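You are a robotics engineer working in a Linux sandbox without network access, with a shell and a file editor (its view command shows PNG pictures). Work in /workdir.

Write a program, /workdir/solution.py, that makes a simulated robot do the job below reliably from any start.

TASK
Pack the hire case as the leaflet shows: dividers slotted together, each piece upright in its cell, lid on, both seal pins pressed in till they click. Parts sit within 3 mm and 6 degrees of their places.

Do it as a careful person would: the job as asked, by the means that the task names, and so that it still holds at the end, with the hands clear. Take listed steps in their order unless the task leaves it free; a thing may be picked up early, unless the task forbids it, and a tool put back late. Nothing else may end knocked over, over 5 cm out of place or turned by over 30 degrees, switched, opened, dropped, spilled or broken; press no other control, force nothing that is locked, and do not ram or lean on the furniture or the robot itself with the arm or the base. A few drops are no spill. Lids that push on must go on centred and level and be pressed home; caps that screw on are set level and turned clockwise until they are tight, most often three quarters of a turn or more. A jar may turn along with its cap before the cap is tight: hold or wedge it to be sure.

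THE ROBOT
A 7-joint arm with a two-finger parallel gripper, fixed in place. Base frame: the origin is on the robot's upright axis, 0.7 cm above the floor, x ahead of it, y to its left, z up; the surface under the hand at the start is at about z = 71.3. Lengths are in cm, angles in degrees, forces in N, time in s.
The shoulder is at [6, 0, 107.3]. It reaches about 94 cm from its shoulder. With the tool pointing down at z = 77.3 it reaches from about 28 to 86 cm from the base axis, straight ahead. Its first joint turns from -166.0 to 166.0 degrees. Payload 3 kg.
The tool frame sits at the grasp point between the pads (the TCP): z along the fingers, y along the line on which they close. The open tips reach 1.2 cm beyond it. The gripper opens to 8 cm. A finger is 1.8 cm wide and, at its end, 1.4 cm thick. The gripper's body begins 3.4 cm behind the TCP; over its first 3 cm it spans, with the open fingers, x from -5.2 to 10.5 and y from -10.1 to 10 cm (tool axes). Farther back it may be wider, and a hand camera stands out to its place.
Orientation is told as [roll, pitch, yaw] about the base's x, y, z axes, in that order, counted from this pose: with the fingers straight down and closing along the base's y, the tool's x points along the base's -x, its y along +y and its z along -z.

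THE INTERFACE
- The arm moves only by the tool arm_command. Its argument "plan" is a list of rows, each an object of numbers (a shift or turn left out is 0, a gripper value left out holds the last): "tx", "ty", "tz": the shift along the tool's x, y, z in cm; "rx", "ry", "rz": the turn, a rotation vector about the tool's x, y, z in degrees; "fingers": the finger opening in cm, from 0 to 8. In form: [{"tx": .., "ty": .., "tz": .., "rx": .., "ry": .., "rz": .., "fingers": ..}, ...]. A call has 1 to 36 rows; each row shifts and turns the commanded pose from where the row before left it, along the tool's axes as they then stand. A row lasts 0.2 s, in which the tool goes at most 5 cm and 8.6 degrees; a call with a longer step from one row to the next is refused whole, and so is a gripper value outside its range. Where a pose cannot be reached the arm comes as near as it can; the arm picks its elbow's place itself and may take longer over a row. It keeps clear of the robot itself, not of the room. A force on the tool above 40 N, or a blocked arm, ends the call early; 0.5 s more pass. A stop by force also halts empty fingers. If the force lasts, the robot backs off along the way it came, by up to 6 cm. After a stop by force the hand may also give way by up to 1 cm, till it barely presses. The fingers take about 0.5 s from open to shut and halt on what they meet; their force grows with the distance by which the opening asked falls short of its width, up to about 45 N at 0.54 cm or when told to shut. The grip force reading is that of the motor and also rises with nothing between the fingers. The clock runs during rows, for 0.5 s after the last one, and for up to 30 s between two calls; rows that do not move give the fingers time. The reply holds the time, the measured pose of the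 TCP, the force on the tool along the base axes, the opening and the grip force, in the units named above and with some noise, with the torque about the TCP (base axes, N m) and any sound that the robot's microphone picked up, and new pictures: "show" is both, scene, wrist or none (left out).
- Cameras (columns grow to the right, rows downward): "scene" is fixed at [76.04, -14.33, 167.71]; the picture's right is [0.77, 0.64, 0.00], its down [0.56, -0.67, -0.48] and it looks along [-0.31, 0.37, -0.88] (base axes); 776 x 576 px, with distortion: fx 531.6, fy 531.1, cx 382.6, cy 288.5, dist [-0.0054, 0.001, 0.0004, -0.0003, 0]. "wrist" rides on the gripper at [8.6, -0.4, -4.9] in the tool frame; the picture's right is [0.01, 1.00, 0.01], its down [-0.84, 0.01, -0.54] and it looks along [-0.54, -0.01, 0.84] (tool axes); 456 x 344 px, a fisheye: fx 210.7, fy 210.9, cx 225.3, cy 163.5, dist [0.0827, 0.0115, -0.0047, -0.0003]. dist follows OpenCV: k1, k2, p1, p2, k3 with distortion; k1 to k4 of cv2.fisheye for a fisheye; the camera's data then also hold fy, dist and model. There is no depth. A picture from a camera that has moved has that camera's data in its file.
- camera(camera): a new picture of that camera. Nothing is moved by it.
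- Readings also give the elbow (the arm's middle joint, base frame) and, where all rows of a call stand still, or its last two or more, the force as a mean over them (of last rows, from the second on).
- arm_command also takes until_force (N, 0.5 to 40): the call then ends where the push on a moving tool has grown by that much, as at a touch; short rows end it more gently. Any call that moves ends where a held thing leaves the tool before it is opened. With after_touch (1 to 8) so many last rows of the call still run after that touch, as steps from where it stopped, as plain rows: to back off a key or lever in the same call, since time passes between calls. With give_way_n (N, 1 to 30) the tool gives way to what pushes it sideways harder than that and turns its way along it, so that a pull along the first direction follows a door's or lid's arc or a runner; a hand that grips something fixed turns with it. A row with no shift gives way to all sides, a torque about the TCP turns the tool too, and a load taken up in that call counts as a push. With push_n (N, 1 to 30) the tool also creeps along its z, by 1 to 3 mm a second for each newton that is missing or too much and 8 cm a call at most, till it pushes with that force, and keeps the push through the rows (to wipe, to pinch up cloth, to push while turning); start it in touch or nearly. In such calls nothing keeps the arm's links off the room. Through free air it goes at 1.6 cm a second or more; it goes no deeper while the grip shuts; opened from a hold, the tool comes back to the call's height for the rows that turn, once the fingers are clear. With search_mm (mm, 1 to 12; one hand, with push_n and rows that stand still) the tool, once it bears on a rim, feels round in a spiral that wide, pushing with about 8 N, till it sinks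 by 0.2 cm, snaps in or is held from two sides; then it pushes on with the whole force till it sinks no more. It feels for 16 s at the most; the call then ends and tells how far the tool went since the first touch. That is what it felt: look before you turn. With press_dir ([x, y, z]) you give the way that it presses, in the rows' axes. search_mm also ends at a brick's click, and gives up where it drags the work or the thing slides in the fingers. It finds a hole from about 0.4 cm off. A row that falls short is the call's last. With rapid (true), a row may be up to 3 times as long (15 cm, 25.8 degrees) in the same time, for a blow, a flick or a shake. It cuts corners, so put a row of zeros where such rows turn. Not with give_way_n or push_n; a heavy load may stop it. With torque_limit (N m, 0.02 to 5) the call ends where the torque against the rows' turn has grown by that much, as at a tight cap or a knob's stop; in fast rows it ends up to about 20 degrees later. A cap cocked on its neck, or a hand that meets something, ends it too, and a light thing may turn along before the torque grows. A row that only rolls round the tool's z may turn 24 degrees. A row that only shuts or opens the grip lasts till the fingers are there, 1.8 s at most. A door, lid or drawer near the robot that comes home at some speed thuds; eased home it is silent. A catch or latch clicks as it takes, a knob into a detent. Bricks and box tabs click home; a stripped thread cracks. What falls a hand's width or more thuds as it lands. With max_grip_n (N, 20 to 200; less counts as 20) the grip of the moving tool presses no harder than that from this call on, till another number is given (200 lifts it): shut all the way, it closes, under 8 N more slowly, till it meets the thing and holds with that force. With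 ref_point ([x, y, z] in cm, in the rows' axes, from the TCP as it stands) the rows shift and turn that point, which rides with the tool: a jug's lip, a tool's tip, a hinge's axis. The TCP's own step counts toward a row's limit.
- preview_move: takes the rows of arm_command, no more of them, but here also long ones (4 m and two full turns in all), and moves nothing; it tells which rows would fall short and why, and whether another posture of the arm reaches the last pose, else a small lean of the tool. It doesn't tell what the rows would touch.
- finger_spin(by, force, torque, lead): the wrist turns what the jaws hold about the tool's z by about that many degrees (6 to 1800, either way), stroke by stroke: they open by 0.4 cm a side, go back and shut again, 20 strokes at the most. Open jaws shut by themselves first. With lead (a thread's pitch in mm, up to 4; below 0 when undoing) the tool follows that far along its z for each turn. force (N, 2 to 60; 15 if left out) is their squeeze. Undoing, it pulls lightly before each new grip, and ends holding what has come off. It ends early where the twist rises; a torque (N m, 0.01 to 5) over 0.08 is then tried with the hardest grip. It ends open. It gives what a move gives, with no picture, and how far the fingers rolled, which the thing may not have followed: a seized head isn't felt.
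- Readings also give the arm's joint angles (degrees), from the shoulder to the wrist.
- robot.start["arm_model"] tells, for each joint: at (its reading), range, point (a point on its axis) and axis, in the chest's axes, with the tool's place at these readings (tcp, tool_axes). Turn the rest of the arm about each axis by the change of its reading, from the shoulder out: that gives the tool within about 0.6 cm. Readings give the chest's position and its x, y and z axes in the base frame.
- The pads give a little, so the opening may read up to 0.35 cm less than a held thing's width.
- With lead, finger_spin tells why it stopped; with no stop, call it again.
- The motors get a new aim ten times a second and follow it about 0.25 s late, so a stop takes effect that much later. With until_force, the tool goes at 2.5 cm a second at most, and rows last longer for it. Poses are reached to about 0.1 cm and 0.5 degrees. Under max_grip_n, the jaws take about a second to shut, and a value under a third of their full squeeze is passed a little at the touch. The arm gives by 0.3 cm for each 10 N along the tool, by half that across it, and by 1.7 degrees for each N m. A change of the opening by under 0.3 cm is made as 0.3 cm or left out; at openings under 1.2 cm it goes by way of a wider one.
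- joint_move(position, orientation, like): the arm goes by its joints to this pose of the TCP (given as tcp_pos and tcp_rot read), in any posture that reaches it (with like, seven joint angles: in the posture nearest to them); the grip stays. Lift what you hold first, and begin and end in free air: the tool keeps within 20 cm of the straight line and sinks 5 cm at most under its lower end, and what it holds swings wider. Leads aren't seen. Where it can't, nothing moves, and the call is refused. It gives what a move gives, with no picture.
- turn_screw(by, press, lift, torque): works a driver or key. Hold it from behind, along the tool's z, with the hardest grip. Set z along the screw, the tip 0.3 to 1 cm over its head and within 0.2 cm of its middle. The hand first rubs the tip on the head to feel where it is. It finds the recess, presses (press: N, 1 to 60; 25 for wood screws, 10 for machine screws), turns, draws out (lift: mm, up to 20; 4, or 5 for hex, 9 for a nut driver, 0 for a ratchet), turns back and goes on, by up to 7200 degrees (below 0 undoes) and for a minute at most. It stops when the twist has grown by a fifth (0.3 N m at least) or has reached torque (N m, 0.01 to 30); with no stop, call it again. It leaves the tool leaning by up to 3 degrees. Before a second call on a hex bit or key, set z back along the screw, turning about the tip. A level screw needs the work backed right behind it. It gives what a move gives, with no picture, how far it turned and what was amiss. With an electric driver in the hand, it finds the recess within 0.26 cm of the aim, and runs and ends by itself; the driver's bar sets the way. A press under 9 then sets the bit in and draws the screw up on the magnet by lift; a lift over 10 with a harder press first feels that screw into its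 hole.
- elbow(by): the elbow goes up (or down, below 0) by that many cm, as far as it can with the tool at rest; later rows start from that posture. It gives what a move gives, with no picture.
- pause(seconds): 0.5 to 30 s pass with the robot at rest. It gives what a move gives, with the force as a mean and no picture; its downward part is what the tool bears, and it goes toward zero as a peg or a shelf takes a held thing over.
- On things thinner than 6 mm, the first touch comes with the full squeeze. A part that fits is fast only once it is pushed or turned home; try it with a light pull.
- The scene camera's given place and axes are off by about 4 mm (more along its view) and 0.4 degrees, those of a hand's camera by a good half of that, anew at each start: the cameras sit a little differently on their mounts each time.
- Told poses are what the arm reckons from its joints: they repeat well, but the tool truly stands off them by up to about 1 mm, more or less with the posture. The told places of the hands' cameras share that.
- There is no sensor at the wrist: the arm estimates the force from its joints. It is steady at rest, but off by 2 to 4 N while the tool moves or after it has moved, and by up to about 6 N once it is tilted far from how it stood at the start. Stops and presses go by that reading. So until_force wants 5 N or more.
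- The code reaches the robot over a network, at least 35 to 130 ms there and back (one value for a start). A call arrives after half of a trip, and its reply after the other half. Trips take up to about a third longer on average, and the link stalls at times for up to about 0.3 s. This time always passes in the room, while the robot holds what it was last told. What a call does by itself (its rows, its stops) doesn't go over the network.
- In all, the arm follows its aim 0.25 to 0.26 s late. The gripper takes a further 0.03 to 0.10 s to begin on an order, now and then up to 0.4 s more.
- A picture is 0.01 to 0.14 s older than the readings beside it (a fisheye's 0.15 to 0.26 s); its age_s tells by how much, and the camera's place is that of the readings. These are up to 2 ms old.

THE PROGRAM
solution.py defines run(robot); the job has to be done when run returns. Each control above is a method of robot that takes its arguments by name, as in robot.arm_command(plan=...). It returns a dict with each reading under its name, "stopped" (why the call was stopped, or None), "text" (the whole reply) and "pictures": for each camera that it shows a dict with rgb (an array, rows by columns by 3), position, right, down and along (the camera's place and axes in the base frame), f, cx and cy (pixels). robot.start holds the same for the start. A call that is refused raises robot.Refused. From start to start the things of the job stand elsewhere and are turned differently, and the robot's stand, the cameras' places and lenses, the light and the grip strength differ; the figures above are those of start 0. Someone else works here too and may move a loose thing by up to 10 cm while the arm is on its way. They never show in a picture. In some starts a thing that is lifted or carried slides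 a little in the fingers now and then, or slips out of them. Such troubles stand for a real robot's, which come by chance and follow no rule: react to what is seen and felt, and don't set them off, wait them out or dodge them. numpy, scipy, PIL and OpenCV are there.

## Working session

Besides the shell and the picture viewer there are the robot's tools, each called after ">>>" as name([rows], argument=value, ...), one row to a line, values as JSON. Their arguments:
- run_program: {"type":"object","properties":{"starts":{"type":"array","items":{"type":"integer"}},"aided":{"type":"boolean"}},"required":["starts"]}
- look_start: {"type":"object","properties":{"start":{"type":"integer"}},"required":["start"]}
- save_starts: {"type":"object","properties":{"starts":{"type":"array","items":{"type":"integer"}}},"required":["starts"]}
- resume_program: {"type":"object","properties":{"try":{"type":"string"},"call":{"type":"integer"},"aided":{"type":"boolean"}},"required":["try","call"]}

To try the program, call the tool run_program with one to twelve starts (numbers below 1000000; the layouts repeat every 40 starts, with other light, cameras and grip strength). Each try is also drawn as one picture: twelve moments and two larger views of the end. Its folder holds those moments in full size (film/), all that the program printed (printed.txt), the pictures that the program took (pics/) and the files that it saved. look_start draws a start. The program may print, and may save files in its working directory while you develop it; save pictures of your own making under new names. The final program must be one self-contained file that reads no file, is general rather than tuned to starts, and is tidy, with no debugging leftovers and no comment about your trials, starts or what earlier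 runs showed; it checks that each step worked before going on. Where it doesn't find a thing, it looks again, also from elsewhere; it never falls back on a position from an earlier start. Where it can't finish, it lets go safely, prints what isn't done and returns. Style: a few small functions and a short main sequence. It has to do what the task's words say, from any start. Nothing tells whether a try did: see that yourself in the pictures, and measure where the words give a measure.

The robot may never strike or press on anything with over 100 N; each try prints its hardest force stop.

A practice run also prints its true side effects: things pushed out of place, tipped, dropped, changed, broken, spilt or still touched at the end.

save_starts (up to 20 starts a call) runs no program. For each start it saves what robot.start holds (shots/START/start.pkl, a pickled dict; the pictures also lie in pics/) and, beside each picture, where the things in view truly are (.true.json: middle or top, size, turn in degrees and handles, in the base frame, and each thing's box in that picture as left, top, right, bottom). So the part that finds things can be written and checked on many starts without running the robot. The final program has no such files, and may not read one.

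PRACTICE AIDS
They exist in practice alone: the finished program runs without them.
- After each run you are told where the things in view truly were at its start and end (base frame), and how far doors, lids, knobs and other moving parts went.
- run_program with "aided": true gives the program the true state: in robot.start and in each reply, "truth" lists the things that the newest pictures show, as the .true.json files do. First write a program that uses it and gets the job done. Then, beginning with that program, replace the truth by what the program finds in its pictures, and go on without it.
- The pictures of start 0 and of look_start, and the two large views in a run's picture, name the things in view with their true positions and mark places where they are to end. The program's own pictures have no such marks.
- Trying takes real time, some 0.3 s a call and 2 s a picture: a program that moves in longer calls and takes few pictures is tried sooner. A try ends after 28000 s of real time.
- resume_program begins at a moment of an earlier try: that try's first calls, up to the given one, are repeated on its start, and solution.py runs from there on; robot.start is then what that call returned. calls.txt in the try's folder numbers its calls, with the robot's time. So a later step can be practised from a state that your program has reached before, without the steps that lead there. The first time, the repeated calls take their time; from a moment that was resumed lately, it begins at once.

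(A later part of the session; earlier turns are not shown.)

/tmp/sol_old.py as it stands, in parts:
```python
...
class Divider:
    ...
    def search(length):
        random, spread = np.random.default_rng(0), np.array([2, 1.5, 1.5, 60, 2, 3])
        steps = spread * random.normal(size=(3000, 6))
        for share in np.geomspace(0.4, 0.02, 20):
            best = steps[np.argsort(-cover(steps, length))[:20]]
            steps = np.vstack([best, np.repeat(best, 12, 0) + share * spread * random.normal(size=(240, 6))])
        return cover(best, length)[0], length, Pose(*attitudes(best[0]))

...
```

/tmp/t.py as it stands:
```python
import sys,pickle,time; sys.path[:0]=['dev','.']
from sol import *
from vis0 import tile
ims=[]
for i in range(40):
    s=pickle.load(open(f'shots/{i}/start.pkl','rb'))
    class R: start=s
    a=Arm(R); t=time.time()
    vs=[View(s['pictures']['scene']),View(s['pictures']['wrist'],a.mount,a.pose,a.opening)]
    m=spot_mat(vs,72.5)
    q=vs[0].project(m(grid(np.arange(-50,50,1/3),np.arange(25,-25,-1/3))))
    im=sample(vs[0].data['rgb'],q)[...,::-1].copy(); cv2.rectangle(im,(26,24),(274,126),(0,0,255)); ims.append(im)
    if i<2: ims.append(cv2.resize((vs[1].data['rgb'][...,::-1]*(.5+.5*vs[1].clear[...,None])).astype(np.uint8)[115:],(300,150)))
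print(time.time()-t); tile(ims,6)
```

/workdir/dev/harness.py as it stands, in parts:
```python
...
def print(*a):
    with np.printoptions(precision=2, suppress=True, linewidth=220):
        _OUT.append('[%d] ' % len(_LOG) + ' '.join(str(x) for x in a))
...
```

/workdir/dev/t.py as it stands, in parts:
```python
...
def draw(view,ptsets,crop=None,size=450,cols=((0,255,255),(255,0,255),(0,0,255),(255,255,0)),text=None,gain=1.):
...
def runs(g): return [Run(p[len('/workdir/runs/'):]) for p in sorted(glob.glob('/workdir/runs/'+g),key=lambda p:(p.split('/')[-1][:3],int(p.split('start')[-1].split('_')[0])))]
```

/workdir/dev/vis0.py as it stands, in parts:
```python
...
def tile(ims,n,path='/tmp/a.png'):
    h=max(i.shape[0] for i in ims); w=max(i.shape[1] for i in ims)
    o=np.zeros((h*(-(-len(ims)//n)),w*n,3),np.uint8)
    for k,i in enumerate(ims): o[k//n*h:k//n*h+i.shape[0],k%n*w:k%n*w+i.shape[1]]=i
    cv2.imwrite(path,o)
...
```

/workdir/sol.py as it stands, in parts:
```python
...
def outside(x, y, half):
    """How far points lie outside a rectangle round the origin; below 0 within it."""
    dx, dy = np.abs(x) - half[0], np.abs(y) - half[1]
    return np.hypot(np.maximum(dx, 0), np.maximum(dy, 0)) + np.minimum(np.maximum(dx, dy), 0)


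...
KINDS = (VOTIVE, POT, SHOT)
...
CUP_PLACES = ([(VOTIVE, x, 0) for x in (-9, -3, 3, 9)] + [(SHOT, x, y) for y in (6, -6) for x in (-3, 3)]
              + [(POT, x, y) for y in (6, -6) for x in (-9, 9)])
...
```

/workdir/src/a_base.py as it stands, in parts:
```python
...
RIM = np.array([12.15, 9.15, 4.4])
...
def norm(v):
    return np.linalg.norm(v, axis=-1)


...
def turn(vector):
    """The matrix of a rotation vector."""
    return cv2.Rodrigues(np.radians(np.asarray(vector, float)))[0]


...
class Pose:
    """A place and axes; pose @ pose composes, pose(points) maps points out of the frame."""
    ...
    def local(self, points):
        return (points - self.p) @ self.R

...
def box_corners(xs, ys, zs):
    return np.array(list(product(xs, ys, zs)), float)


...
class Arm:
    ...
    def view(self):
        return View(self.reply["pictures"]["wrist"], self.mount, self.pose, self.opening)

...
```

```bash
cd /workdir && cat src/e_bench.py src/f_case.py src/z_main.py
```

```text
# ---------------------------------------------------------------- keeping clear of things

TRAVEL_HEIGHT = 15.0
DETOUR = 20.0       # the cost of a grasp that only serves to move a thing to where it can be taken

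# In the mat's frame: the middle of its clips for the dividers, its two tubes, and a fence past the table's ends.
STORE = np.array([-27.6, -9.9, 0.0])
TUBES = np.vstack([ring(0.8, z, 12) + [x, -12.1, 0] for x in (-3.38, 3.38) for z in (0.6, 1.2, 1.8, 2.45)])
FENCE = np.array([(side * x, y, z) for side, x, y, z in
                  product((1, -1), range(57, 79, 3), range(-36, 45, 3), range(1, 20, 3)) if x == 57 or z == 19])


@dataclass
class Grasp:
    frame: Pose         # the thing's pose
    grip: Pose          # the tool's pose in that frame
    width: float
    slack: float        # by how much the fingers open wider
    cost: float = 0.0
    thing: object = None

    @property
    def pose(self):
        return self.frame @ self.grip

    @property
    def opening(self):
        return self.width + self.slack


def hand_boxes(opening):
    """The hand as boxes in the tool's frame, by their ranges in x, y and z; the fingers' come first."""
    inner = opening / 2
    finger = [(0.9, FINGER_THICKNESS, (-0.5, TIP)), (1.0, 1.8, (-1.2, -0.5)),
              (1.1, 2.3, (-2, -1.2)), (1.1, 2.7, (-3.7, -2))]
    boxes = [[(-half, half), sorted([side * inner, side * (inner + thick)]), zs]
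             for half, thick, zs in finger for side in (-1, 1)]
    return np.array(boxes + [[(-2.2, 2.2), (-10.1, 10.1), (-5, -3.6)], [(-3.2, 3.2), (-10.1, 10.1), (-11, -5)],
                             [(-5.3, 11.4), (-2.5, 2.5), (-11, -5.1)], [(-5.5, 5.5), (-5.5, 5.5), (-28, -11)]])


def wrist_gap(pose, cloud, ground):
    """How far the wrist and the forearm's end beside it stay off the points and the ground, wherever the elbow is."""
    along, centres = pose.R[:, 2], []
    for aside in (-18, 18):
        axle = unit(np.cross(forearm(pose, aside)[:, 0], along))
        wrist = pose.p - WRIST_BEHIND * along - WRIST_ASIDE * np.cross(along, axle)
        centres += [wrist, wrist + 11.5 * axle]
    return min(norm(cloud - centre).min(initial=centre[2] - ground) - 5.5 for centre in centres)


def gaps(pose, opening, cloud, ground):
    """How far each finger and the hand's body, which is given extra room, stay off the points and the ground."""
    boxes = hand_boxes(opening)
    points = pose.local(cloud[norm(cloud - pose([0, 0, -8])) < 23])
    out = np.abs(points[:, None] - boxes.mean(2)) - np.ptp(boxes, axis=2) / 2
    lowest = pose.p[2] + np.sum(np.min(boxes * pose.R[2, :, None], 2), 1)
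    free = np.minimum(np.min(norm(out.clip(0)) + out.max(2).clip(None, 0), 0, initial=9.0), 4 * (lowest - ground))
    return np.array([free[:8:2].min(), free[1:8:2].min(), min(free[8:].min() - 0.3, wrist_gap(pose, cloud, ground))])


def block_cloud(x, y, z, rows=1.25):
    """Points on the sides and the top of a block that stands round the origin."""
    xs, ys = (np.linspace(-half, half, int(half / 0.3) + 2) for half in (x, y))
    top = grid(xs, ys, z)
    border = np.vstack([top[0], top[-1], top[:, 0], top[:, -1]])
    return np.vstack([top[::2, ::2].reshape(-1, 3)] + [border - drop * Z for drop in np.arange(0, z, rows)])


def cup_cloud(cup, scale):
    height = cup.kind.height
    rings = [ring(CUP_RADIUS, z, 24) for z in np.linspace(0.5, height, 5)] + [ring(1.0, height, 6)]
    return cup.pose(scale * np.vstack(rings))


class Bench:
    """What is known of the things on the table, and the moves that keep clear of them."""

    def __init__(self, robot):
        self.arm = Arm(robot)
        self.scale = 1.0
        self.mat = self.case = self.leaflet = self.lid = None
        self.dividers, self.cups, self.pins = [], [], []        # the loose ones
        self.packed = set()                     # the kinds and cells of the cups in the case
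        self.held = None                        # the grasp of what is in the hand
        self.tried = []                         # the places and tool poses chosen since the last part was packed
        self.last_trouble = "a part isn't seen in its place"

    @property
    def store(self):
        return self.mat @ Pose(self.scale * STORE)

    def obstacles(self, but=None):
        scale = self.scale
        parts = [self.store(scale * (block_cloud(0.5, 5.8, CLIP_HEIGHT) + x * X)) for x in (CLIP_X, -CLIP_X)]
        parts += [self.mat(FENCE), self.mat(scale * TUBES)]
        parts += [pin(solid) for pin in self.pins for solid in pin_solids(scale)]
        if self.case:
            parts += [self.case(scale * block_cloud(*size)) for size in (RIM, LEDGE, LUG)]
        if self.lid:
            parts += [self.lid(scale * block_cloud(*size)) for size in (LID, HANDLE, (*LUG[:2], TAB_THICKNESS))]
        if self.leaflet:
            width, height = LEAFLET_SIZE
            parts += [self.leaflet(grid(np.arange(-1.5, width + 2) - width / 2, np.arange(height), 0.3).reshape(-1, 3))]
        parts += [d.pose(scale * block_cloud(d.length / 2, WALL / 2, DIVIDER_HEIGHT, 0.32 if d.fallen else 1.25))
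                  for d in self.dividers if d is not but]
        cups = self.cups + [Cup(kind, self.at(x, y, FLOOR)) for kind, x, y in self.packed]
        return np.vstack(parts + [cup_cloud(cup, scale) for cup in cups if cup is not but])

    def ground(self, point, margin=0.0):
        """The point below this one on the lid or the mat, both widened by the margin, or on the table."""
        if self.lid:
            (x, y, z), size = self.lid.local(point), self.scale * LID
            if outside(x, y, size) < margin and z > size[2] - 0.5:
                return self.lid([x, y, size[2]])
        return on_ground(point, self.mat, self.scale, margin)

    def at(self, x, y, z=0.0, yaw=0.0):
        """A pose that is given in the case's frame and in nominal lengths."""
        return self.case.nudged([*self.scale * np.array([x, y, z]), 0, 0, yaw])

    def route(self, pose, lowest=TRAVEL_HEIGHT):
        """The lowest way to the pose on which the hand stays clear."""
        cloud = self.obstacles()
        cloud = cloud[cloud[:, 2] > self.mat.p[2] + lowest - 7]
        for height in self.mat.p[2] + lowest + np.array([0, 5, 10, 16]):
            poses = self.arm.route(pose, height)
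            if all(gaps(step, 8, cloud, 0).min() > 1 for step in poses if step.p[2] > height - 0.1):
                break
        return poses

    def unwind(self):
        """Takes the hand up into the open, as far as the joints allow, and gives the arm its usual posture there."""
        in_the_open = from_polar([outward(self.mat.p), 42, self.mat.p[2] + 35, 0, 0, 0])
        for _ in range(6):
            with suppress(OutOfReach):
                self.arm.follow(self.arm.route(in_the_open, self.mat.p[2] + 26))
                break
        self.arm.unwind(in_the_open)
        print("  unwound", self.arm.reply["joint angles"])  #D

    def go(self, pose, fingers=None, lowest=TRAVEL_HEIGHT, show="none"):
        rest = [pose] * 2 * (show != "none")
        try:
            self.arm.follow(self.route(pose, lowest) + rest, fingers, show)
        except OutOfReach:
            self.unwind()
            self.arm.follow(self.route(pose, lowest) + rest, fingers, show)

    def look_from(self, pose, fingers=None):
        self.go(pose, fingers, show="wrist")
        self.arm.trim()
        return self.arm.view()

    def look_at(self, target, distance, yaw=0, slant=4):
        """A view of the target, with the fingers out of the way; the yaw counts from the arm's heading."""
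        cloud, fingers = self.obstacles(), None if self.held else 8
        if self.arm.is_wound_up() and not self.held:
            self.unwind()
        for pose in self.arm.vantages(target, distance, yaw, slant):
            if strain(pose) < 1.2 and gaps(pose, 8, cloud, self.mat.p[2] + 7).min() > 2:
                return self.look_from(pose, fingers)
        return self.look_from(within_reach(Pose(target + 28 * Z, hand(outward(target)))), fingers)

    def look_along(self, frame, distance, slant=4, period=360):
        """A view of a frame's origin with the camera facing along its x or, with a period of 180, against it."""
        middle = np.mean(YAW_RANGE)
        return self.look_at(frame.p, distance, wrap(frame.yaw - outward(frame.p) - middle, period) + middle, slant)

    def free_spots(self, cloud):
        """Level frames on the mat with room round them, turned every way, and how unhandy each is."""
        for spot in self.mat(self.scale * grid(np.arange(-28, 37, 4), np.arange(-11, 12, 3.6))).reshape(-1, 3):
            room = norm(flat(cloud - spot)).min()
            for yaw in range(0, 360 * (room > 4), 30):
                yield Pose(spot, turn(yaw * Z) @ self.mat.R), 10 / room + abs(norm(flat(spot - SHOULDER)) - 48) / 15

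    def choose(self, grasps, room, least=0.05, but=None):
        """The cheapest grasp in reach with the least gap round the hand; less than room counts against it."""
        def effort(grasp):
            pose = grasp.pose
            earlier = [old for place, old in self.tried if norm(place - grasp.frame.p) < 1]
            repeats = sum(norm(pose.p - old.p) + 3 * np.abs(pose.R - old.R).max() < 1 for old in earlier)
            return grasp.cost + strain(pose) + 6 * len(earlier) + 4 * repeats ** 2

        cloud, rated = self.obstacles(but), []
        for cost, grasp in sorted(((effort(grasp), grasp) for grasp in grasps), key=lambda pair: pair[0]):
            if cost == np.inf or len(rated) >= 12 and cost > rated[11][0]:
                break
            tips = grasp.pose([[0, side * (grasp.opening + FINGER_THICKNESS) / 2, TIP] for side in (1, -1)])
            free = gaps(grasp.pose, grasp.opening, cloud, max(self.ground(tip, 1.3)[2] for tip in tips))
            if free[:2].min() > least and free[2] > 0.05:
                cost += 3 * np.sum(np.maximum(1 - free / room, 0) ** 2)
                rated = sorted(rated + [(cost, grasp)], key=lambda pair: pair[0])
        for _, grasp in rated[:12]:
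            if self.arm.can_follow(self.route(grasp.pose)):
                self.tried.append((grasp.frame.p, grasp.pose))
                return grasp
        raise NoRoom("the hand has no room")

    def above(self, pose, height=TRAVEL_HEIGHT):
        return within_reach(pose.shifted((self.mat.p[2] + height - pose.p[2]) * Z))

    def lower(self, pose):
        """Feels its way down to the pose, making up for the arm's lag on the last stretch."""
        arm = self.arm
        if not arm.feel(pose.shifted(2 * Z)):
            return False
        return arm.feel(pose.shifted(0.7 * flat(arm.aim.p - arm.pose.p)), step=0.3)

    def reach(self, pose):
        if not self.lower(pose) and self.arm.pose.p[2] > pose.p[2] + 0.35:
            raise Trouble("something is in the hand's way")

    def skim(self, depth):
        """Goes deeper, but stays just clear of what the fingertips meet."""
        if depth > 0 and self.arm.sink(depth):
            self.arm.shift(0.17 * Z)

    def take(self, grasp):
        """Goes down on a thing from above and closes on it."""
        self.reach(grasp.pose)
        self.close(grasp)

    def close(self, grasp):
        arm, self.held = self.arm, grasp
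        arm.close_on(grasp.width)
        if not self.holding() or arm.opening > 1.1 * grasp.width + 0.15:
            raise Trouble("the fingers missed")
        error = grasp.pose.inverse() @ arm.pose
        kept = Pose(error.p * [1, 0, 1], turn(turn_vector(error.R) * Y))    # the pads square up the rest
        self.held = replace(grasp, grip=grasp.grip @ kept)

    def draw_in(self, size):
        """Brings a thing that was taken at the mat's edge in over the mat, as far as there is room, and rights it."""
        frame, cloud = self.held.frame, self.obstacles()
        if not -1.8 < past_mat(frame.p, self.mat, self.scale) < 4.5:
            return
        axes = turn(swing(frame.R[:, 2], Z) * (lean(frame) < 45)) @ frame.R
        steps = [step for step in grid(*[np.arange(-6, 7)] * 2, MAT_THICKNESS).reshape(-1, 3)
                 if all(norm(flat(cloud - frame.p - share * step)).min() > size + 0.4 for share in (0.4, 0.7, 1))]
        costs = [max(past_mat(frame.p + step, self.mat, self.scale) + 2.2, 0) + norm(step) / 5 for step in steps]
        with suppress(NoRoom):
            self.held = self.choose([replace(self.held, frame=Pose(frame.p + step, axes), cost=cost)
                                     for step, cost in zip(steps, costs)], 1.0)
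            print("  drawn in", self.case.R.T @ (self.held.frame.p - frame.p))  #D
            self.arm.feel(self.arm.aim.shifted(1.4 * Z))
            self.arm.feel(self.held.pose.shifted(0.8 * Z))

    def lift(self):
        """Raises what was taken, but lets go of it where it is caught on something."""
        if not self.arm.feel(within_reach(self.arm.aim.shifted(3 * Z)), 8):
            self.release(self.held.slack)
            raise Trouble("a part is caught")

    def holding(self):
        return self.arm.opening > squeeze(self.held.width) + 0.1 and "left the tool" not in self.arm.reply["text"]

    def load(self):
        """The pose of the thing in the hand."""
        return self.arm.pose @ self.held.grip.inverse()

    def set_down(self, place, gap=0.4, force=6, beyond=0.8):
        """Lowers the thing in the hand until it rests. Returns how far over its place that is."""
        if self.lower((place @ self.held.grip).shifted(gap * Z)):
            self.arm.sink(gap + beyond, force, 0.15)
        print("  down", place.local(self.load().p), turn_vector(place.R.T @ self.load().R), self.arm.opening)  #D
        return self.load().p[2] - place.p[2]

    def seat(self, place, tolerance):
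        """Lowers the thing in the hand into a close fit, trying a little to each side. Returns whether it went in."""
        for aside in (0 * X, 0.2 * X, -0.2 * X, 0.2 * Y, -0.2 * Y):
            if self.set_down(place @ Pose(aside), gap=1.6, force=12, beyond=0.2) < tolerance:
                return True
            self.arm.shift(1.5 * Z)
        return False

    def release(self, slack=1.2):
        width, self.held = max(self.held.width, self.arm.opening), None
        self.arm.grip(width + min(slack, 0.4), width + slack)
        self.arm.shift(3 * Z)

    def put_back(self):
        """Rests the thing in the hand at its grasp's frame."""
        self.go(self.above(self.held.pose, 12))
        self.set_down(self.held.frame, 1.2)

    def regrip(self):
        """Takes the thing in the hand afresh, in case it has slid or turned in the fingers."""
        self.put_back()
        self.arm.grip(self.held.width + 0.5)
        self.arm.feel(self.held.pose, step=0.3)
        self.close(self.held)
        self.lift()

    def let_go(self):
        """Puts down what is still in the hand, and raises the hand."""
        if self.held and self.holding() and norm(self.arm.pose.p - self.held.pose.p) > 0.5:
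            self.put_back()
        if self.held:
            self.release(self.held.slack)
        self.go(self.above(self.arm.aim, max(TRAVEL_HEIGHT, self.arm.aim.p[2] - self.mat.p[2])))

    def put_aside(self, then):
        """Sets the thing in the hand down where there is room for one of the next grasps, in their frame's attitude."""
        def hindrance(pose):
            return min(strain(pose), 10) + 10 * (gaps(pose, held.opening, cloud, self.mat.p[2])[2] < 0.1)

        held, cloud = replace(self.held, slack=1.6), self.obstacles()
        places = [(spot @ then[0].frame, cost) for spot, cost in self.free_spots(cloud)]
        places = [(at, cost + hindrance(at @ held.grip)) for at, cost in places]
        grasps = [replace(grasp, frame=at, cost=grasp.cost + cost) for at, cost in places for grasp in then]
        place = self.choose(grasps, 2).frame
        self.tried.pop()
        turns = {by: Pose(place.p, turn(by * Z) @ place.R) for by in range(-180, 180, 15)}
        self.held = self.choose([replace(held, frame=at, cost=abs(by) / 15) for by, at in turns.items()], 0.1, -1)
        print("  aside", self.case.local(self.held.frame.p), polar(self.held.pose).round())  #D
        place = self.held.frame
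        self.lift()
        self.let_go()
        return place

    def press(self, spot, proud, force):
        """Presses a thing that stands proud down to the spot with shut fingers. Returns what is left, and any sound."""
        arm = self.arm
        home = min((spot @ Pose(TIP * Z, hand(yaw)) for yaw in (0, 180)), key=strain)
        self.go(home.shifted((proud + 4) * Z), fingers=0)
        self.lower(home.shifted((proud + 0.6) * Z))
        arm.sink(proud + 2, force, 0.15)
        left, sound = arm.pose.p[2] - home.p[2], str(arm.reply.get("heard"))
        print("  pressed", home.local(arm.pose.p), sound)  #D
        arm.shift(4 * Z)
        return left, sound

    def track_case(self, views):
        """Updates the case's pose; where the views don't show it at its place, looks for it from higher up."""
        model = case_model(self.scale)
        fit = refine(views, self.case, model, (0.3, 0.3, 0, 0, 0, 1), (5, 3, 2))
        if norm(fit.pose.p - self.case.p) > 0.12 or fit.support < 0.6: print("  track", self.case.local(fit.pose.p), round(fit.pose.yaw - self.case.yaw, 2), round(fit.support, 2))  #D
        if fit.support < 0.55:
            views = [self.look_at(self.case.p, 36), self.look_at(self.case.p, 28, 90)]
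            fit = best_fit(views, [self.case, spot_case(views, self.case)], model, (1, 1, 0, 0, 0, 3), (8, 5, 3, 2))
            print("  track again", self.case.local(fit.pose.p), round(fit.pose.yaw - self.case.yaw, 2), round(fit.support, 2))  #D
        if fit.support < 0.4:
            raise Trouble("the case isn't to be seen")
        self.case = fit.pose


# ---------------------------------------------------------------- step 1: the table

MOUNT_DOUBT = (0.2, 0.2, 0.3, 0.3, 0.3, 0.3)


def locate_mat(bench):
    """Finds the mat in the scene camera's picture or, failing that, in views from the hand."""
    arm = bench.arm
    scene = View(arm.robot.camera(camera="scene")["pictures"]["scene"])
    views = [scene]
    for azimuth in (60, 20, -20, -60):
        bench.mat = spot_mat(views, ROUGH_WORK_HEIGHT)
        if bench.mat:
            return scene
        high = from_polar([azimuth, 50, ROUGH_WORK_HEIGHT + 40, 0, 0, 0])
        arm.follow(arm.route(high, high.p[2]) + [high] * 2, show="wrist")
        views.append(arm.view())
    raise Trouble("the mat isn't to be seen")


def fit_case(views, near):
    """The case's pose and scale, or None. A good fit also sets the hand camera's mount right."""
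    for rise in (0, 1.5, -1.5):
        guess = spot_case(views, near.shifted(rise * Z))
        fit = refine(views, guess, case_model(1), (1, 1, 2, 0, 0, 3, 0.04, *MOUNT_DOUBT), (8, 8, 5, 3, 2))
        print("case", fit.pose.p, fit.growth, fit.support, views[0].mount)  #D
        if fit.support > 0.6:
            return fit
        views[0].mount[:] = 0
    return None


def measure_case(bench):
    """Measures the case from all sides, and the mat and the leaflet with it. Returns the views of the case."""
    scene = locate_mat(bench)
    for aside in (0, -20, 10):
        views = [bench.look_at(bench.mat.p, 40, aside, 12)]
        rough = spot_case(views, bench.mat)
        behind = [scene, *views] + [bench.look_at(bench.mat([12 * side, 26, 8]), 40, 25 * side, 40) for side in (1, -1)]
        bench.leaflet = find_leaflet(behind, bench.mat)
        for distance, yaw, slant in ((27, -90, 5), (24, 0, 20), (27, 90, 5), (24, 170, 20)):
            views.append(bench.look_at(rough([0, 0, 4]), distance, yaw + aside, slant))
        if fit := fit_case(views, rough):
            bench.case, bench.scale = fit.pose, fit.growth
            bench.mat = fit_mat(views, bench.mat, bench.case, bench.scale)
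            bench.leaflet = find_leaflet(behind, bench.mat)
            return views + [bench.look_at(fit.pose([13 * side, 0, 4]), 15, -90 * side) for side in (-1, 1)]
        bench.mat = spot_mat([scene, *views], ROUGH_WORK_HEIGHT) or bench.mat
    raise Trouble("the case isn't to be seen")


def locate_lid(bench):
    """Looks for the lid where it was last, behind the dividers and on the case. Returns the views that show it."""
    spots = [bench.store([x, y, 0]) for x, y in ((-2, 18), (-10, 26), (6, 8))] + [bench.at(0, 0, LEDGE[2]).p]
    for spot in ([bench.lid.p] if bench.lid else []) + spots:
        views = [bench.look_at(spot + 4 * Z, distance, yaw) for distance, yaw in ((32, 70), (26, 0))]
        fit = find_lid(views, spot, bench.scale)
        print("lid", bench.case.local(fit.pose.p), round(wrap(fit.pose.yaw - bench.case.yaw, 180)), round(lean(fit.pose), 1), round(fit.support, 2))  #D
        if fit.support > 0.5:
            bench.lid = fit.pose
            return views
    raise Trouble("the lid isn't to be seen")


def feel_floor(bench):
    """Touches the case's floor. Returns how much higher it is than it looked."""
    arm = bench.arm
    bench.go(Pose(bench.case([0, 0, 8]), hand(outward(bench.case.p))), fingers=0)
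    if arm.sink(5.5, step=0.5) or not arm.sink(2.5, step=0.12):
        raise Trouble("the case's floor isn't where it seemed to be")
    rise = arm.pose.p[2] - TIP - FLOOR - bench.case.p[2]
    print("floor", rise, arm.reply["ft_force"])  #D
    arm.shift(7 * Z, 1.5)
    return rise


def study_table(bench):
    """Finds everything on the table, and sets the measures right by a touch once nothing can roll off."""
    views = measure_case(bench)
    survey_table(bench)
    secure_pins(bench)
    rise = feel_floor(bench) * Z
    doubt = (0.3, 0.3, 0, 0, 0, 1, 0.01, *MOUNT_DOUBT)
    fit = refine(views, bench.case.shifted(rise), case_model(bench.scale), doubt, (3, 2, 2))
    bench.case, bench.mat, bench.scale = fit.pose, bench.mat.shifted(rise), bench.scale * fit.growth
    print("case", bench.case.p, bench.scale, fit.support, bench.arm.mount, "mat", bench.case.local(bench.mat.p), "leaflet", bench.case.local(bench.leaflet.p))  #D
    _pk.dump((bench.case.p, bench.case.R, bench.scale, bench.arm.mount), open("cal.pkl", "wb")); _pk.dump((bench.mat.p, bench.mat.R, bench.leaflet.p, bench.leaflet.R), open("cal2.pkl", "wb"))  #D


# ---------------------------------------------------------------- the job

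def persist(bench, bring, is_in, *place, tries=14):
    """Brings a part to its place until it is seen to be there. After trouble, it looks at everything afresh."""
    trouble = None
    for _ in range(tries):
        try:
            if trouble:
                bench.let_go()
            else:
                bring(bench, *place)
            if is_in(bench, *place):
                return bench.tried.clear()
            trouble = None
        except Trouble as error:
            print("TROUBLE", error)  #D
            trouble = bench.last_trouble = error
        bench.cups = []
    raise Trouble(bench.last_trouble)


def withdraw(bench):
    """Leaves the hand empty and clear of the work."""
    for _ in range(3):
        with suppress(Trouble):
            bench.let_go()
            return bench.go(bench.above(bench.arm.aim, 25))


def run(robot):
    bench = Bench(robot)
    steps = {"finding the parts": study_table, "dividers": pack_dividers, "pieces": pack_cups,
             "lid": close_case, "seal pins": seal_case}
    try:
        for name, step in list(steps.items()):
            step(bench)
            del steps[name]
        print("The case is packed and sealed.")
    except Exception as trouble:
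        print(_tb.format_exc()) if not isinstance(trouble, Trouble) else 0  #D
        print(f"Stopped because {trouble}. Not done: {', '.join(steps)}.")
    if bench.mat:
        bench.let_go(); bench.case and bench.look_at(bench.case([0, 0, 4]), 30)  #D
        withdraw(bench)
```

```bash
cd /workdir && sed -n 1,60p src/b_case.py; cat dev/td.py; cat dev/inj_case.py; cat dev/harness.py; cat dev/res.py; cat dev/sub.py
```

```text
# ---------------------------------------------------------------- finding the mat and the case

def plan_view(views, points, feature):
    """A feature of the colours at the points, averaged over the views that show them."""
    total, weight = 0.0, 0.0
    for view in views:
        pixels = view.project(points)
        shown = view.shows(pixels)
        if shown.any():
            values = feature(sample(cv2.blur(view.colour, (3, 3)), pixels), shown)
            total, weight = total + values * shown, weight + shown
    return np.float32(total / np.maximum(weight, 1) + np.zeros(points.shape[:-1]))


def greenness(colours, shown):
    """1 on the mat and -1 on the grey things around it."""
    green = colours @ GREEN
    grey, full = np.percentile(green[shown], [40, 96])
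    return np.clip(4 * (green - grey) / max(full - grey, 0.05) - 2, -1, 1)


def match_shape(image, points, shape, reach, yaws):
    """Slides and turns the weights shape(x, y) over a plan view: the best score and pose."""
    step = norm(points[0, 1] - points[0, 0])
    offsets = np.arange(-int(reach / step), int(reach / step) + 1) * step
    best = (-np.inf, None)
    for yaw in yaws:
        x, y, _ = np.moveaxis(grid(offsets, offsets) @ turn(yaw * Z), -1, 0)
        weights = np.float32(shape(x, y))
        scores = cv2.filter2D(image, -1, weights / np.abs(weights).sum(), borderType=cv2.BORDER_CONSTANT)
        at = np.unravel_index(scores.argmax(), scores.shape)
        if scores[at] > best[0]:
            best = (scores[at], Pose(points[at], turn(yaw * Z)))
    return best


def outside(x, y, half):
    """How far points lie outside a rectangle round the origin; below 0 within it."""
    dx, dy = np.abs(x) - half[0], np.abs(y) - half[1]
    return np.hypot(np.maximum(dx, 0), np.maximum(dy, 0)) + np.minimum(np.maximum(dx, dy), 0)


def facing_away(pose):
    """The pose or its half turn, whichever has its y pointing away from the robot."""
    return pose if pose.R[:, 1] @ (pose.p - SHOULDER) > 0 else pose.nudged([0, 0, 0, 0, 0, 180])


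def spot_mat(views, height):
    """The rough pose of the mat, or None. Only what is green counts, since things cover much of it."""
    def shape(x, y):
        out = outside(x, y, MAT_SIZE / 2)
        return np.where(out < 0, 0.3 + 0.7 * (out > -5), -1.0 * (out < 6))

    points = grid(np.arange(-35, 115.0), np.arange(-85, 110.0), height)
    score, pose = match_shape(plan_view(views, points, greenness).clip(0), points, shape, 54, range(0, 180, 3))
    return facing_away(pose) if score > 0.09 else None


exec(open('/workdir/dev/t.py').read())
import re
def surveys(r):
    out=[]
    for i in r.idx:
        if 'survey_store' in r.L[i][3]:
            if out and i-out[-1][-1]<=3 and all('survey_store' in r.L[j][3] for j in range(out[-1][-1],i)) and len(out[-1])<7: out[-1].append(i)
            else: out.append([i])
    return [o for o in out if len(o) in (4,7)]
def mat_of(r):
    m=re.search(r'mat \[(.*?)\]',open(r.path+'/out.txt').read()); return r.case@Pose(np.array(m.group(1).split(),float))
def tr(r,i,name='divider',ulim=-15):
    T=[t for t in (r.L[i][2].get('truth') or []) if name in t['name'] and r.case.local(np.array(t['centre']))[0]<ulim]
    print(i,[(t['name'][:5],r.case.local(np.array(t['centre'])).round(2).tolist(),t.get('tilt')) for t in T])
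def inhand(r,ids,name='divider'):
    for i in ids:
        o=r.L[i][2]
        if 'tcp_pos' not in o: continue
        T=[t for t in o.get('truth') or [] if name in t['name']]
        if T:
            t=min(T,key=lambda t:norm(np.subtract(t['centre'],o['tcp_pos']))); c=np.array(t['centre'])
            print(i,t['name'][:5],r.case.local(c).round(2),'yaw',round(wrap(t['yaw']-r.case.yaw,180),1),'tilt',t['tilt'],'tool',tool_of(o).local(c).round(2),np.round(np.subtract(t.get('foot_top_z',[0,0]),r.case.p[2]),1))

def pack_cups(bench):
    survey_cups(bench)
    rng = np.random.default_rng(int(abs(bench.case.p[0]) * 1e4))
    n = int(rng.choice([1, 4, 4, 4, 5, 5, 5, 8, 9]))
    for place in CUP_PLACES[:n]:
        persist(bench, bring_cup, cup_is_in, *place)
    print("PACKED", n)
    for (kind, _, _), x in zip(CUP_PLACES[n:], rng.permutation([-8.5, 0, 8.5])):
        try:
            take_cup(bench, kind)
            x, y = x + rng.uniform(-2, 2), rng.uniform(-8, 7)
            over = bench.above(Pose(bench.at(x, y).p, bench.held.frame.R) @ bench.held.grip, 13)
            way = towards(bench.case.yaw + rng.uniform(90, 180)) * rng.uniform(0.5, 3)
            bench.go(over.shifted(-1.5 * way), lowest=19)
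            rows = rows_through([bench.arm.aim.shifted(k * way) for k in range(4)])
            rows[2]["fingers"] = 6.5
            bench.arm._command("arm_command", plan=rows); bench.arm.aim = bench.arm.pose; bench.held = None
            bench.arm.shift(7 * Z)
        except Trouble as e:
            print("TROUBLE", e); bench.let_go(); bench.cups = []
            continue
        print("DROP", kind.name, x, y, "case", bench.case.p.tolist(), bench.case.yaw)
        for yaw in (-60, 45, 150):
            bench.look_at(bench.case([0, 0, 5]), 25, yaw, 18)
        T = [t for t in bench.arm.reply["truth"] if t["name"] == kind.name]
        free = [t for t in T if all(norm(np.array(t["centre"]) - bench.at(a, b, 3.3).p) > 1 for _, a, b in bench.packed)]
        t = min(free, key=lambda t: norm(np.array(t["centre"]) - bench.at(x, y, 5).p), default=None)
        if t:
            print("TRUE", bench.case.local(np.array(t["centre"])), t["tilt"])
            for yaw in (-60, 45, 150):
                bench.look_at(np.array(t["centre"]), 21, yaw, 25)
def close_case(bench): pass
def seal_case(bench): pass


# ---- dev harness
import pickle as _pk, traceback as _tb, sys as _sys, time as _time, builtins as _b
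_LOG = []; _OUT = []; LIMIT = globals().get("LIMIT", 1500)
def print(*a):
    with np.printoptions(precision=2, suppress=True, linewidth=220):
        _OUT.append('[%d] ' % len(_LOG) + ' '.join(str(x) for x in a))
def _slim(o):
    o = dict(o); o['pictures'] = {k: {a: b for a, b in p.items() if a != 'rgb'} for k, p in (o.get('pictures') or {}).items()}
    return o
class _Spy:
    def __init__(s, r):
        s._r = r; s.start = r.start; s.Refused = r.Refused; _LOG.append(('start', {}, _slim(r.start), ''))
    def __getattr__(s, name):
        def call(**kw):
            if len(_LOG) > LIMIT: raise RuntimeError("call limit")
            o = getattr(s._r, name)(**kw)
            st = [f.name for f in _tb.extract_stack()]; st = st[st.index('run') + 2:-1]
            _LOG.append((name, kw, _slim(o), '/'.join(st)))
            return o
        return call
_run = run
def run(robot):
    t0 = _time.process_time()
    try:
        _run(_Spy(robot))
    except Exception:
        _OUT.append(_tb.format_exc()); _b.print(_OUT[-1][-500:])
    finally:
        _OUT.append('cpu %.0f calls %d pics %d' % (_time.process_time() - t0, len(_LOG), sum(len(l[2]['pictures']) for l in _LOG)))
        _pk.dump(_LOG, open('log.pkl', 'wb')); open('out.txt', 'w').write('\n'.join(_OUT) + '\n'); _b.print(_OUT[-1])
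# usage: res.py RUN ndividers_done ncups_done [lid_done]
exec(open('/workdir/dev/td.py').read())
r=Run(sys.argv[1]); nd,nc=int(sys.argv[2]),int(sys.argv[3]); mat=mat_of(r); leaf='None'
P=lambda q:'Pose(np.array(%r), np.array(%r))'%(q.p.tolist(),q.R.tolist())
if os.path.exists(r.path+'/cal2.pkl'):
    a=pickle.load(open(r.path+'/cal2.pkl','rb')); mat=Pose(*a[:2]); leaf=P(Pose(*a[2:]))
open('/workdir/dev/_res.py','w').write(f'''
def study_table(bench):
    bench.case, bench.mat, bench.leaflet, bench.scale = {P(r.case)}, {P(mat)}, {leaf}, {float(r.scale)}
    bench.arm.mount[:] = {r.mount.tolist()}; bench.packed = set(_done)
    print("case mat", bench.case.local(bench.mat.p))
    _pk.dump((bench.case.p, bench.case.R, bench.scale, bench.arm.mount), open("cal.pkl", "wb"))
DIVIDER_PLACES = DIVIDER_PLACES[{nd}:]; _done, CUP_PLACES = CUP_PLACES[:{nc}], CUP_PLACES[{nc}:]
''')
def sub(p,a,b,n=1):
    p='/workdir/src/'+p if '/' not in p else p
    s=open(p).read(); assert a in s,(p,a); open(p,'w').write(s.replace(a,b,n))
def cut(p,a,b,new):
    """replaces from a up to (not including) b; b None = the end"""
    p='/workdir/src/'+p; s=open(p).read(); i=s.index(a); j=len(s) if b is None else s.index(b,i+1); open(p,'w').write(s[:i]+new+s[j:])
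```

```bash
cd /workdir && cat dev/t.py; for d in runs/045_*; do echo "== $d"; grep -E "PACKED|DROP|TRUE" $d/out.txt | sed -E 's/ case \[.*//' | cut -c1-80 | sed -E 's/([0-9]\.[0-9])[0-9]{3,}/\1/g'; done; grep -h " seen" runs/045_*/out.txt | awk '{print $(NF-1), $NF}' | sort -n | head -8
```

```text
import sys; sys.path.insert(0,'/workdir'); sys.path.insert(0,'/workdir/dev')
import pickle, glob, time, json
from sol import *
import sol
from vis0 import tile
np.set_printoptions(precision=3,suppress=True,linewidth=200)
def tool_of(o): return Pose(np.array(o['tcp_pos'],float),Rotation.from_euler('xyz',o['tcp_rot'],degrees=True).as_matrix()@DOWN)
def wv(o,mount): return View(o['pictures']['wrist'],mount,tool_of(o),o['width'])
def draw(view,ptsets,crop=None,size=450,cols=((0,255,255),(255,0,255),(0,0,255),(255,255,0)),text=None,gain=1.):
    im=np.clip(view.data['rgb'][...,::-1]*float(gain),0,255).astype(np.uint8); qs=[view.project(np.reshape(p,(-1,3))) for p in ptsets]
    if crop is None: k=size/im.shape[1]; o=np.zeros(2); sh=(size,int(im.shape[0]*k))
    else:
        q=view.project(np.reshape(crop,(-1,3))) if crop is not True else np.vstack(qs)
        q=np.clip(q,0,[im.shape[1],im.shape[0]])
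        lo,hi=q.min(0)-8,q.max(0)+8; w=(hi-lo).max(); o=(lo+hi)/2-w/2; k=size/w; sh=(size,size)
    out=cv2.warpAffine(im,np.array([[k,0,-k*o[0]],[0,k,-k*o[1]]]),sh,flags=cv2.INTER_CUBIC if k>=1 else cv2.INTER_LINEAR)
    for i,q in enumerate(qs):
        for x,y in (q-o)*k:
            if -9<x<3000 and -9<y<3000: cv2.circle(out,(int(round(x)),int(round(y))),1 if k>1.4 else 0,cols[i%len(cols)],-1)
    if text is not None: cv2.putText(out,str(text),(4,18),0,.6,(0,255,255),2)
    return out
def ray(view,px):
    r=least_squares(lambda d:view.project(view.camera(np.r_[d,1.]))-px,[0,0.]).x
    return view.camera.p,unit(view.camera.R@np.r_[r,1.])
def hit(view,px,z):
    c,d=ray(view,np.array(px,float)); return c+d*(z-c[2])/d[2]
def start0():
    L=pickle.load(open('/workdir/runs/004_start0/log.pkl','rb'))[1:]+pickle.load(open('/workdir/runs/005_start0/log.pkl','rb'))[1:15]
    m=np.array([-0.069,-0.048,-0.259,-0.032,0.177,-0.19])
    h0,h1=np.array([34.16,42.076,71.92]),np.array([54.065,22.,71.92])
    return [wv(o,m) for o in L],Pose((h0+h1)/2,turn(heading(h1-h0)*Z))
def fitdims(vs,pose,d,fn,free=(0,1,2,5),spans=(5,3,2,2,2)):
    """fn(d)-> list of ('sil'|'line', points, contrast, n)"""
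    d=np.array(d,float); free=list(free)
    for span in spans:
        M=[]
        for v in vs:
            for k,(kind,S,con,n) in enumerate(fn(d)):
                idx=np.arange(len(S))
                if kind=='sil': idx=cv2.convexHull(np.float32(v.project(pose(S))),None,True,False)[:,0]; idx=np.r_[idx,idx[0]]
                Wt=np.eye(len(S))[idx]
                way=np.r_[0,np.cumsum(norm(np.diff(S[idx],axis=0)))]; at=(np.arange(n)[:,None]+[.5,.52])*way[-1]/n
                W=np.stack([np.interp(at,way,c) for c in Wt.T],-1); E=W@S
                ok=v.shows(v.project(pose(E[:,0])))
                q,nn,st=find_edges(v,pose(E),con,span); ok&=st>.04
                M.append((v,k,W[ok,0],q[ok],nn[ok]))
        def ap(x):
            st=np.zeros(6); st[free]=x[:len(free)]; return pose.nudged(st),d+x[len(free):]
        def res(x):
            P,dd=ap(x); S=fn(dd)
            return np.concatenate([((v.project(P(W@S[k][1]))-q)*n).sum(1) for v,k,W,q,n in M]+[x*.3])
        r=least_squares(res,np.zeros(len(free)+len(d)),loss='cauchy',f_scale=.2*span); pose,d=ap(r.x)
    return pose,d,np.median(abs(r.fun)),[[pose(W@fn(d)[k][1]) for v2,k,W,q,n in M if v2 is v] for v in vs]
import os
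class Run:
        s.path=path=glob.glob('/workdir/runs/'+path)[0]; s.L=pickle.load(open(path+'/log.pkl','rb')); s.mount=np.zeros(6); s.k=int(path.split('start')[-1].split('_')[0])
        s.files={}
        for cam in ('wrist','scene'):
            fs=sorted(glob.glob(path+'/pics/*_%s.png'%cam),key=lambda f:int(f.split('/')[-1].split('_')[0]))
            idx=[i for i,l in enumerate(s.L) if cam in l[2]['pictures']]
            s.files[cam]=dict(zip(idx,fs[len(fs)-len(idx):]))
        s.idx=list(s.files['wrist']); s.cache={}
        s.truth=s.L[0][2].get('truth')
        if os.path.exists(path+'/cal.pkl'):
            p,R,s.scale,m=pickle.load(open(path+'/cal.pkl','rb')); s.case=Pose(p,R); s.mount[:]=m
    def view(s,i,cam='wrist'):
        if (i,cam) not in s.cache:
            o=s.L[i][2]; o['pictures'][cam]['rgb']=cv2.imread(s.files[cam][i])[...,::-1].copy()
            s.cache[i,cam]=wv(o,s.mount) if cam=='wrist' else View(o['pictures'][cam])
        return s.cache[i,cam]
    @property
    def V(s): return [s.view(i) for i in s.idx]
    def things(s):
        T=[]
        for l in s.L:
            for t in l[2].get('truth') or []:
                if not any(u['name']==t['name'] and norm(np.subtract(u['centre'],t['centre']))<1 for u in T): T.append(t)
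        return T
def ortho(views,frame,ur,vr,z,ppc=8):
    P=frame(grid(np.arange(*ur,1/ppc),np.arange(vr[1],vr[0],-1/ppc),z)); best=np.zeros(P.shape[:2]); out=np.zeros(P.shape,np.uint8)
    for v in views:
        q=v.project(P); w=v.shows(q)*(unit(v.camera.p-P)[...,2]); m=w>best; best[m]=w[m]; out[m]=sample(v.data['rgb'],q)[m][:,::-1]
    return out
def moves(r,th=.25):
    """prints changes of true things over the calls"""
    last={}
    for i,l in enumerate(r.L):
        o=l[2]
        if o.get('heard'): print(i,'heard',o['heard'],l[3][-40:])
        if o.get('stopped') and 'as much as' not in o['stopped']: print(i,'STOP',o['stopped'],l[3][-60:])
def calls(r,a,b):
    for i in range(a,min(b+1,len(r.L))):
        n,kw,o,st=r.L[i]
        if 'tcp_pos' in o: print(i,n[:4],len(kw.get('plan',[])),'/'.join(st.split('/')[-4:-1]),'t',o['clock'],r.case.local(np.array(o['tcp_pos'])).round(2),'F',o['ft_force'],'w',o['width'],(o['stopped'] or '')[:50],o.get('heard') or '','P' if o['pictures'] else '')
def fk(r,angles):
    m=r.L[0][2]['arm_model']; ch=np.array(r.L[0][2]['chest position']); T=Pose(np.zeros(3)); pts=[];axs=[]
    for p,a,at,q in zip(m['point'],m['axis'],m['at'],angles):
        p=np.array(p); R=turn(np.array(a)*(q-at)); pts.append(T(p)+ch); axs.append(T.R@a); T=T@Pose(p-R@p,R)
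    return np.array(pts+[T(m['tcp'])+ch]),np.array(axs)
def mark(r,word):
    import re
    m=re.search(r'\[(\d+)\] '+word,open(r.path+'/out.txt').read()); return int(m.group(1)) if m else None
def runs(g): return [Run(p[len('/workdir/runs/'):]) for p in sorted(glob.glob('/workdir/runs/'+g),key=lambda p:(p.split('/')[-1][:3],int(p.split('start')[-1].split('_')[0])))]
== runs/045_start114
[267] PACKED 5
[276] DROP shot glass 8.0 5.6
[279] TRUE [9.23 6.34 4.96] 47
[291] DROP shot glass -9.6 -4.0
[294] TRUE [-8.11 -5.29  3.36] 0
[309] DROP shot glass 0.2 2.2
[312] TRUE [2.38 5.45 4.06] 141
== runs/045_start117
[425] PACKED 8
[434] DROP sauce pot -9.2 5.7
[437] TRUE [-8.75  5.2   4.62] 50
[452] DROP sauce pot -0.7 3.1
[455] TRUE [0.52 2.62 7.12] 49
[467] DROP sauce pot 10.4 -5.1
[470] TRUE [0.52 2.62 7.12] 50
== runs/045_start118
[342] PACKED 8
[354] DROP sauce pot -0.8 1.1
[357] TRUE [0.5  2.88 7.36] 52
[369] DROP sauce pot -8.3 4.7
[372] TRUE [-8.36  5.19  3.06] 0
[387] DROP sauce pot 6.8 1.0
[390] TRUE [0.36 2.89 7.16] 52
== runs/045_start119
[215] PACKED 1
[224] DROP votive glass 8.2 -5.6
[227] TRUE [ 8.65 -5.47  3.25] 0
[242] DROP votive glass -1.0 1.3
[245] TRUE [-1.38  3.29  7.05] 0
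[257] DROP votive glass -8.5 3.5
[260] TRUE [-8.23  6.28  4.95] 47
== runs/045_start120
[319] PACKED 4
[331] DROP shot glass 0.8 4.5
[334] TRUE [2.73 5.11 3.32] 0
[346] DROP shot glass 7.8 4.3
[349] TRUE [8.88 5.22 4.82] 47
[364] DROP shot glass -7.9 -0.7
[367] TRUE [-9.97  0.65  7.92] 56
== runs/045_start121
[329] PACKED 5
[338] DROP shot glass 1.0 3.3
[341] TRUE [2.3  5.18 3.28] 0
[353] DROP shot glass 10.3 -5.7
[356] TRUE [ 9.03 -6.29  4.88] 45
[371] DROP shot glass -9.7 -2.4
[374] TRUE [-9.5  -1.31  8.88] 0
== runs/045_start80
[328] PACKED 4
[340] DROP shot glass 8.8 -7.7
[343] TRUE [ 8.07 -6.34  3.27] 0
[355] DROP shot glass 1.1 -5.1
[358] TRUE [ 2.77 -6.19  3.27] 0
[373] DROP shot glass -9.4 -1.2
[376] TRUE [-7.59  1.04  7.97] 62
== runs/045_start81
[250] PACKED 1
[262] DROP votive glass 0.6 -1.1
[265] TRUE [-0.8  -1.43  6.85] 0
[280] DROP votive glass 8.3 -3.6
[283] TRUE [ 8.16 -0.22  3.15] 0
== runs/045_start82
[275] PACKED 4
[284] DROP shot glass -7.6 5.7
[289] TRUE [-8.94  6.52  3.28] 0
[301] DROP shot glass 9.8 -5.4
[304] TRUE [ 8.98 -6.36  5.08] 45
[319] DROP shot glass -1.0 -5.9
[322] TRUE [-1.96 -5.33  3.28] 0
== runs/045_start84
[290] PACKED 5
[299] DROP shot glass -9.1 -3.4
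[302] TRUE [-8.79 -5.73  3.27] 0
[317] DROP shot glass -0.8 3.4
[320] TRUE [0.66 2.75 7.17] 54
[335] DROP shot glass 8.6 -7.8
[338] TRUE [ 7.89 -5.96  3.27] 0
== runs/045_start87
[267] PACKED 5
[279] DROP shot glass -9.6 -1.2
[282] TRUE [-9.75 -0.49  9.28] 0
[297] DROP shot glass 1.2 1.5
[300] TRUE [3.16 5.29 3.48] 0
[312] DROP shot glass 9.8 0.4
[315] TRUE [9.52 5.66 5.08] 119
== runs/045_start92
[284] PACKED 4
[293] DROP shot glass -0.0 -0.5
[296] TRUE [-0.55 -0.25  9.3 ] 0
[308] DROP shot glass 9.2 6.8
[311] TRUE [8.21 6.77 3.4 ] 0
[323] DROP shot glass -10.3 -2.9
[326] TRUE [-0.55 -0.25  9.3 ] 0
-0.47] 0.1
-0.19] 1.0
-0.16] 1.0
-0.14] 1.0
-0.12] 1.0
-0.11] 0.18
-0.11] 0.96
-0.11] 1.0
```

```bash
cd /workdir && cat > dev/oncase_data.py <<'EOF'
exec(open('/workdir/dev/td.py').read())
def events():
    for r in runs('045_*'):
        txt=open(r.path+'/out.txt').read(); n=int(re.search(r'PACKED (\d+)',txt).group(1))
        for m in re.finditer(r'\[(\d+)\] DROP (\w+ \w+) \S+ \S+ case (\[.*?\]) (\S+)\n(?:.*\n)*?\[(\d+)\] TRUE',txt):
            a,b=int(m.group(1)),int(m.group(5)); kind=[k for k in KINDS if k.name==m.group(2)][0]
            case=Pose(np.array(eval(m.group(3))),turn(float(m.group(4))*Z))
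            far=[i for i in r.idx if a<=i<b][-3:]; near=[i for i in r.idx if i>=b][:3]
            packed=CUP_PLACES[:n]
            T=[t for t in r.L[far[-1]][2]['truth'] if t['name'] in [k.name for k in KINDS]]
            T=[t for t in T if all(norm(np.array(t['centre'])-case(r.scale*np.array([x,y,3.3])))>1 for _,x,y in packed) and outside(*case.local(np.array(t['centre']))[:2],r.scale*RIM)<1]
            yield r,case,kind,packed,far,near,T
            r.cache.clear()
EOF
cat > /tmp/v.py <<'EOF'
exec(open('/workdir/dev/oncase_data.py').read())
ims=[];last={}
for r,case,kind,packed,far,near,T in events():
    last[r.k]=draw(r.view(far[1]),[np.array([t['centre'] for t in T])],crop=case(box_corners((-13,13),(-10,10),(3,7))),size=400,text=str(r.k)+' '+str([t['tilt'] for t in T]))
print(T[0])
tile(list(last.values()),4)
EOF
rm -f /tmp/a.png; python3 /tmp/v.py
```

```text
{'name': 'shot glass', 'centre': [47.9, 43.1, 78.3], 'size': [4.5, 4.5, 5.8], 'yaw': -57.0, 'tilt': 45, 'foot_top_z': [74.2, 82.4]}
```

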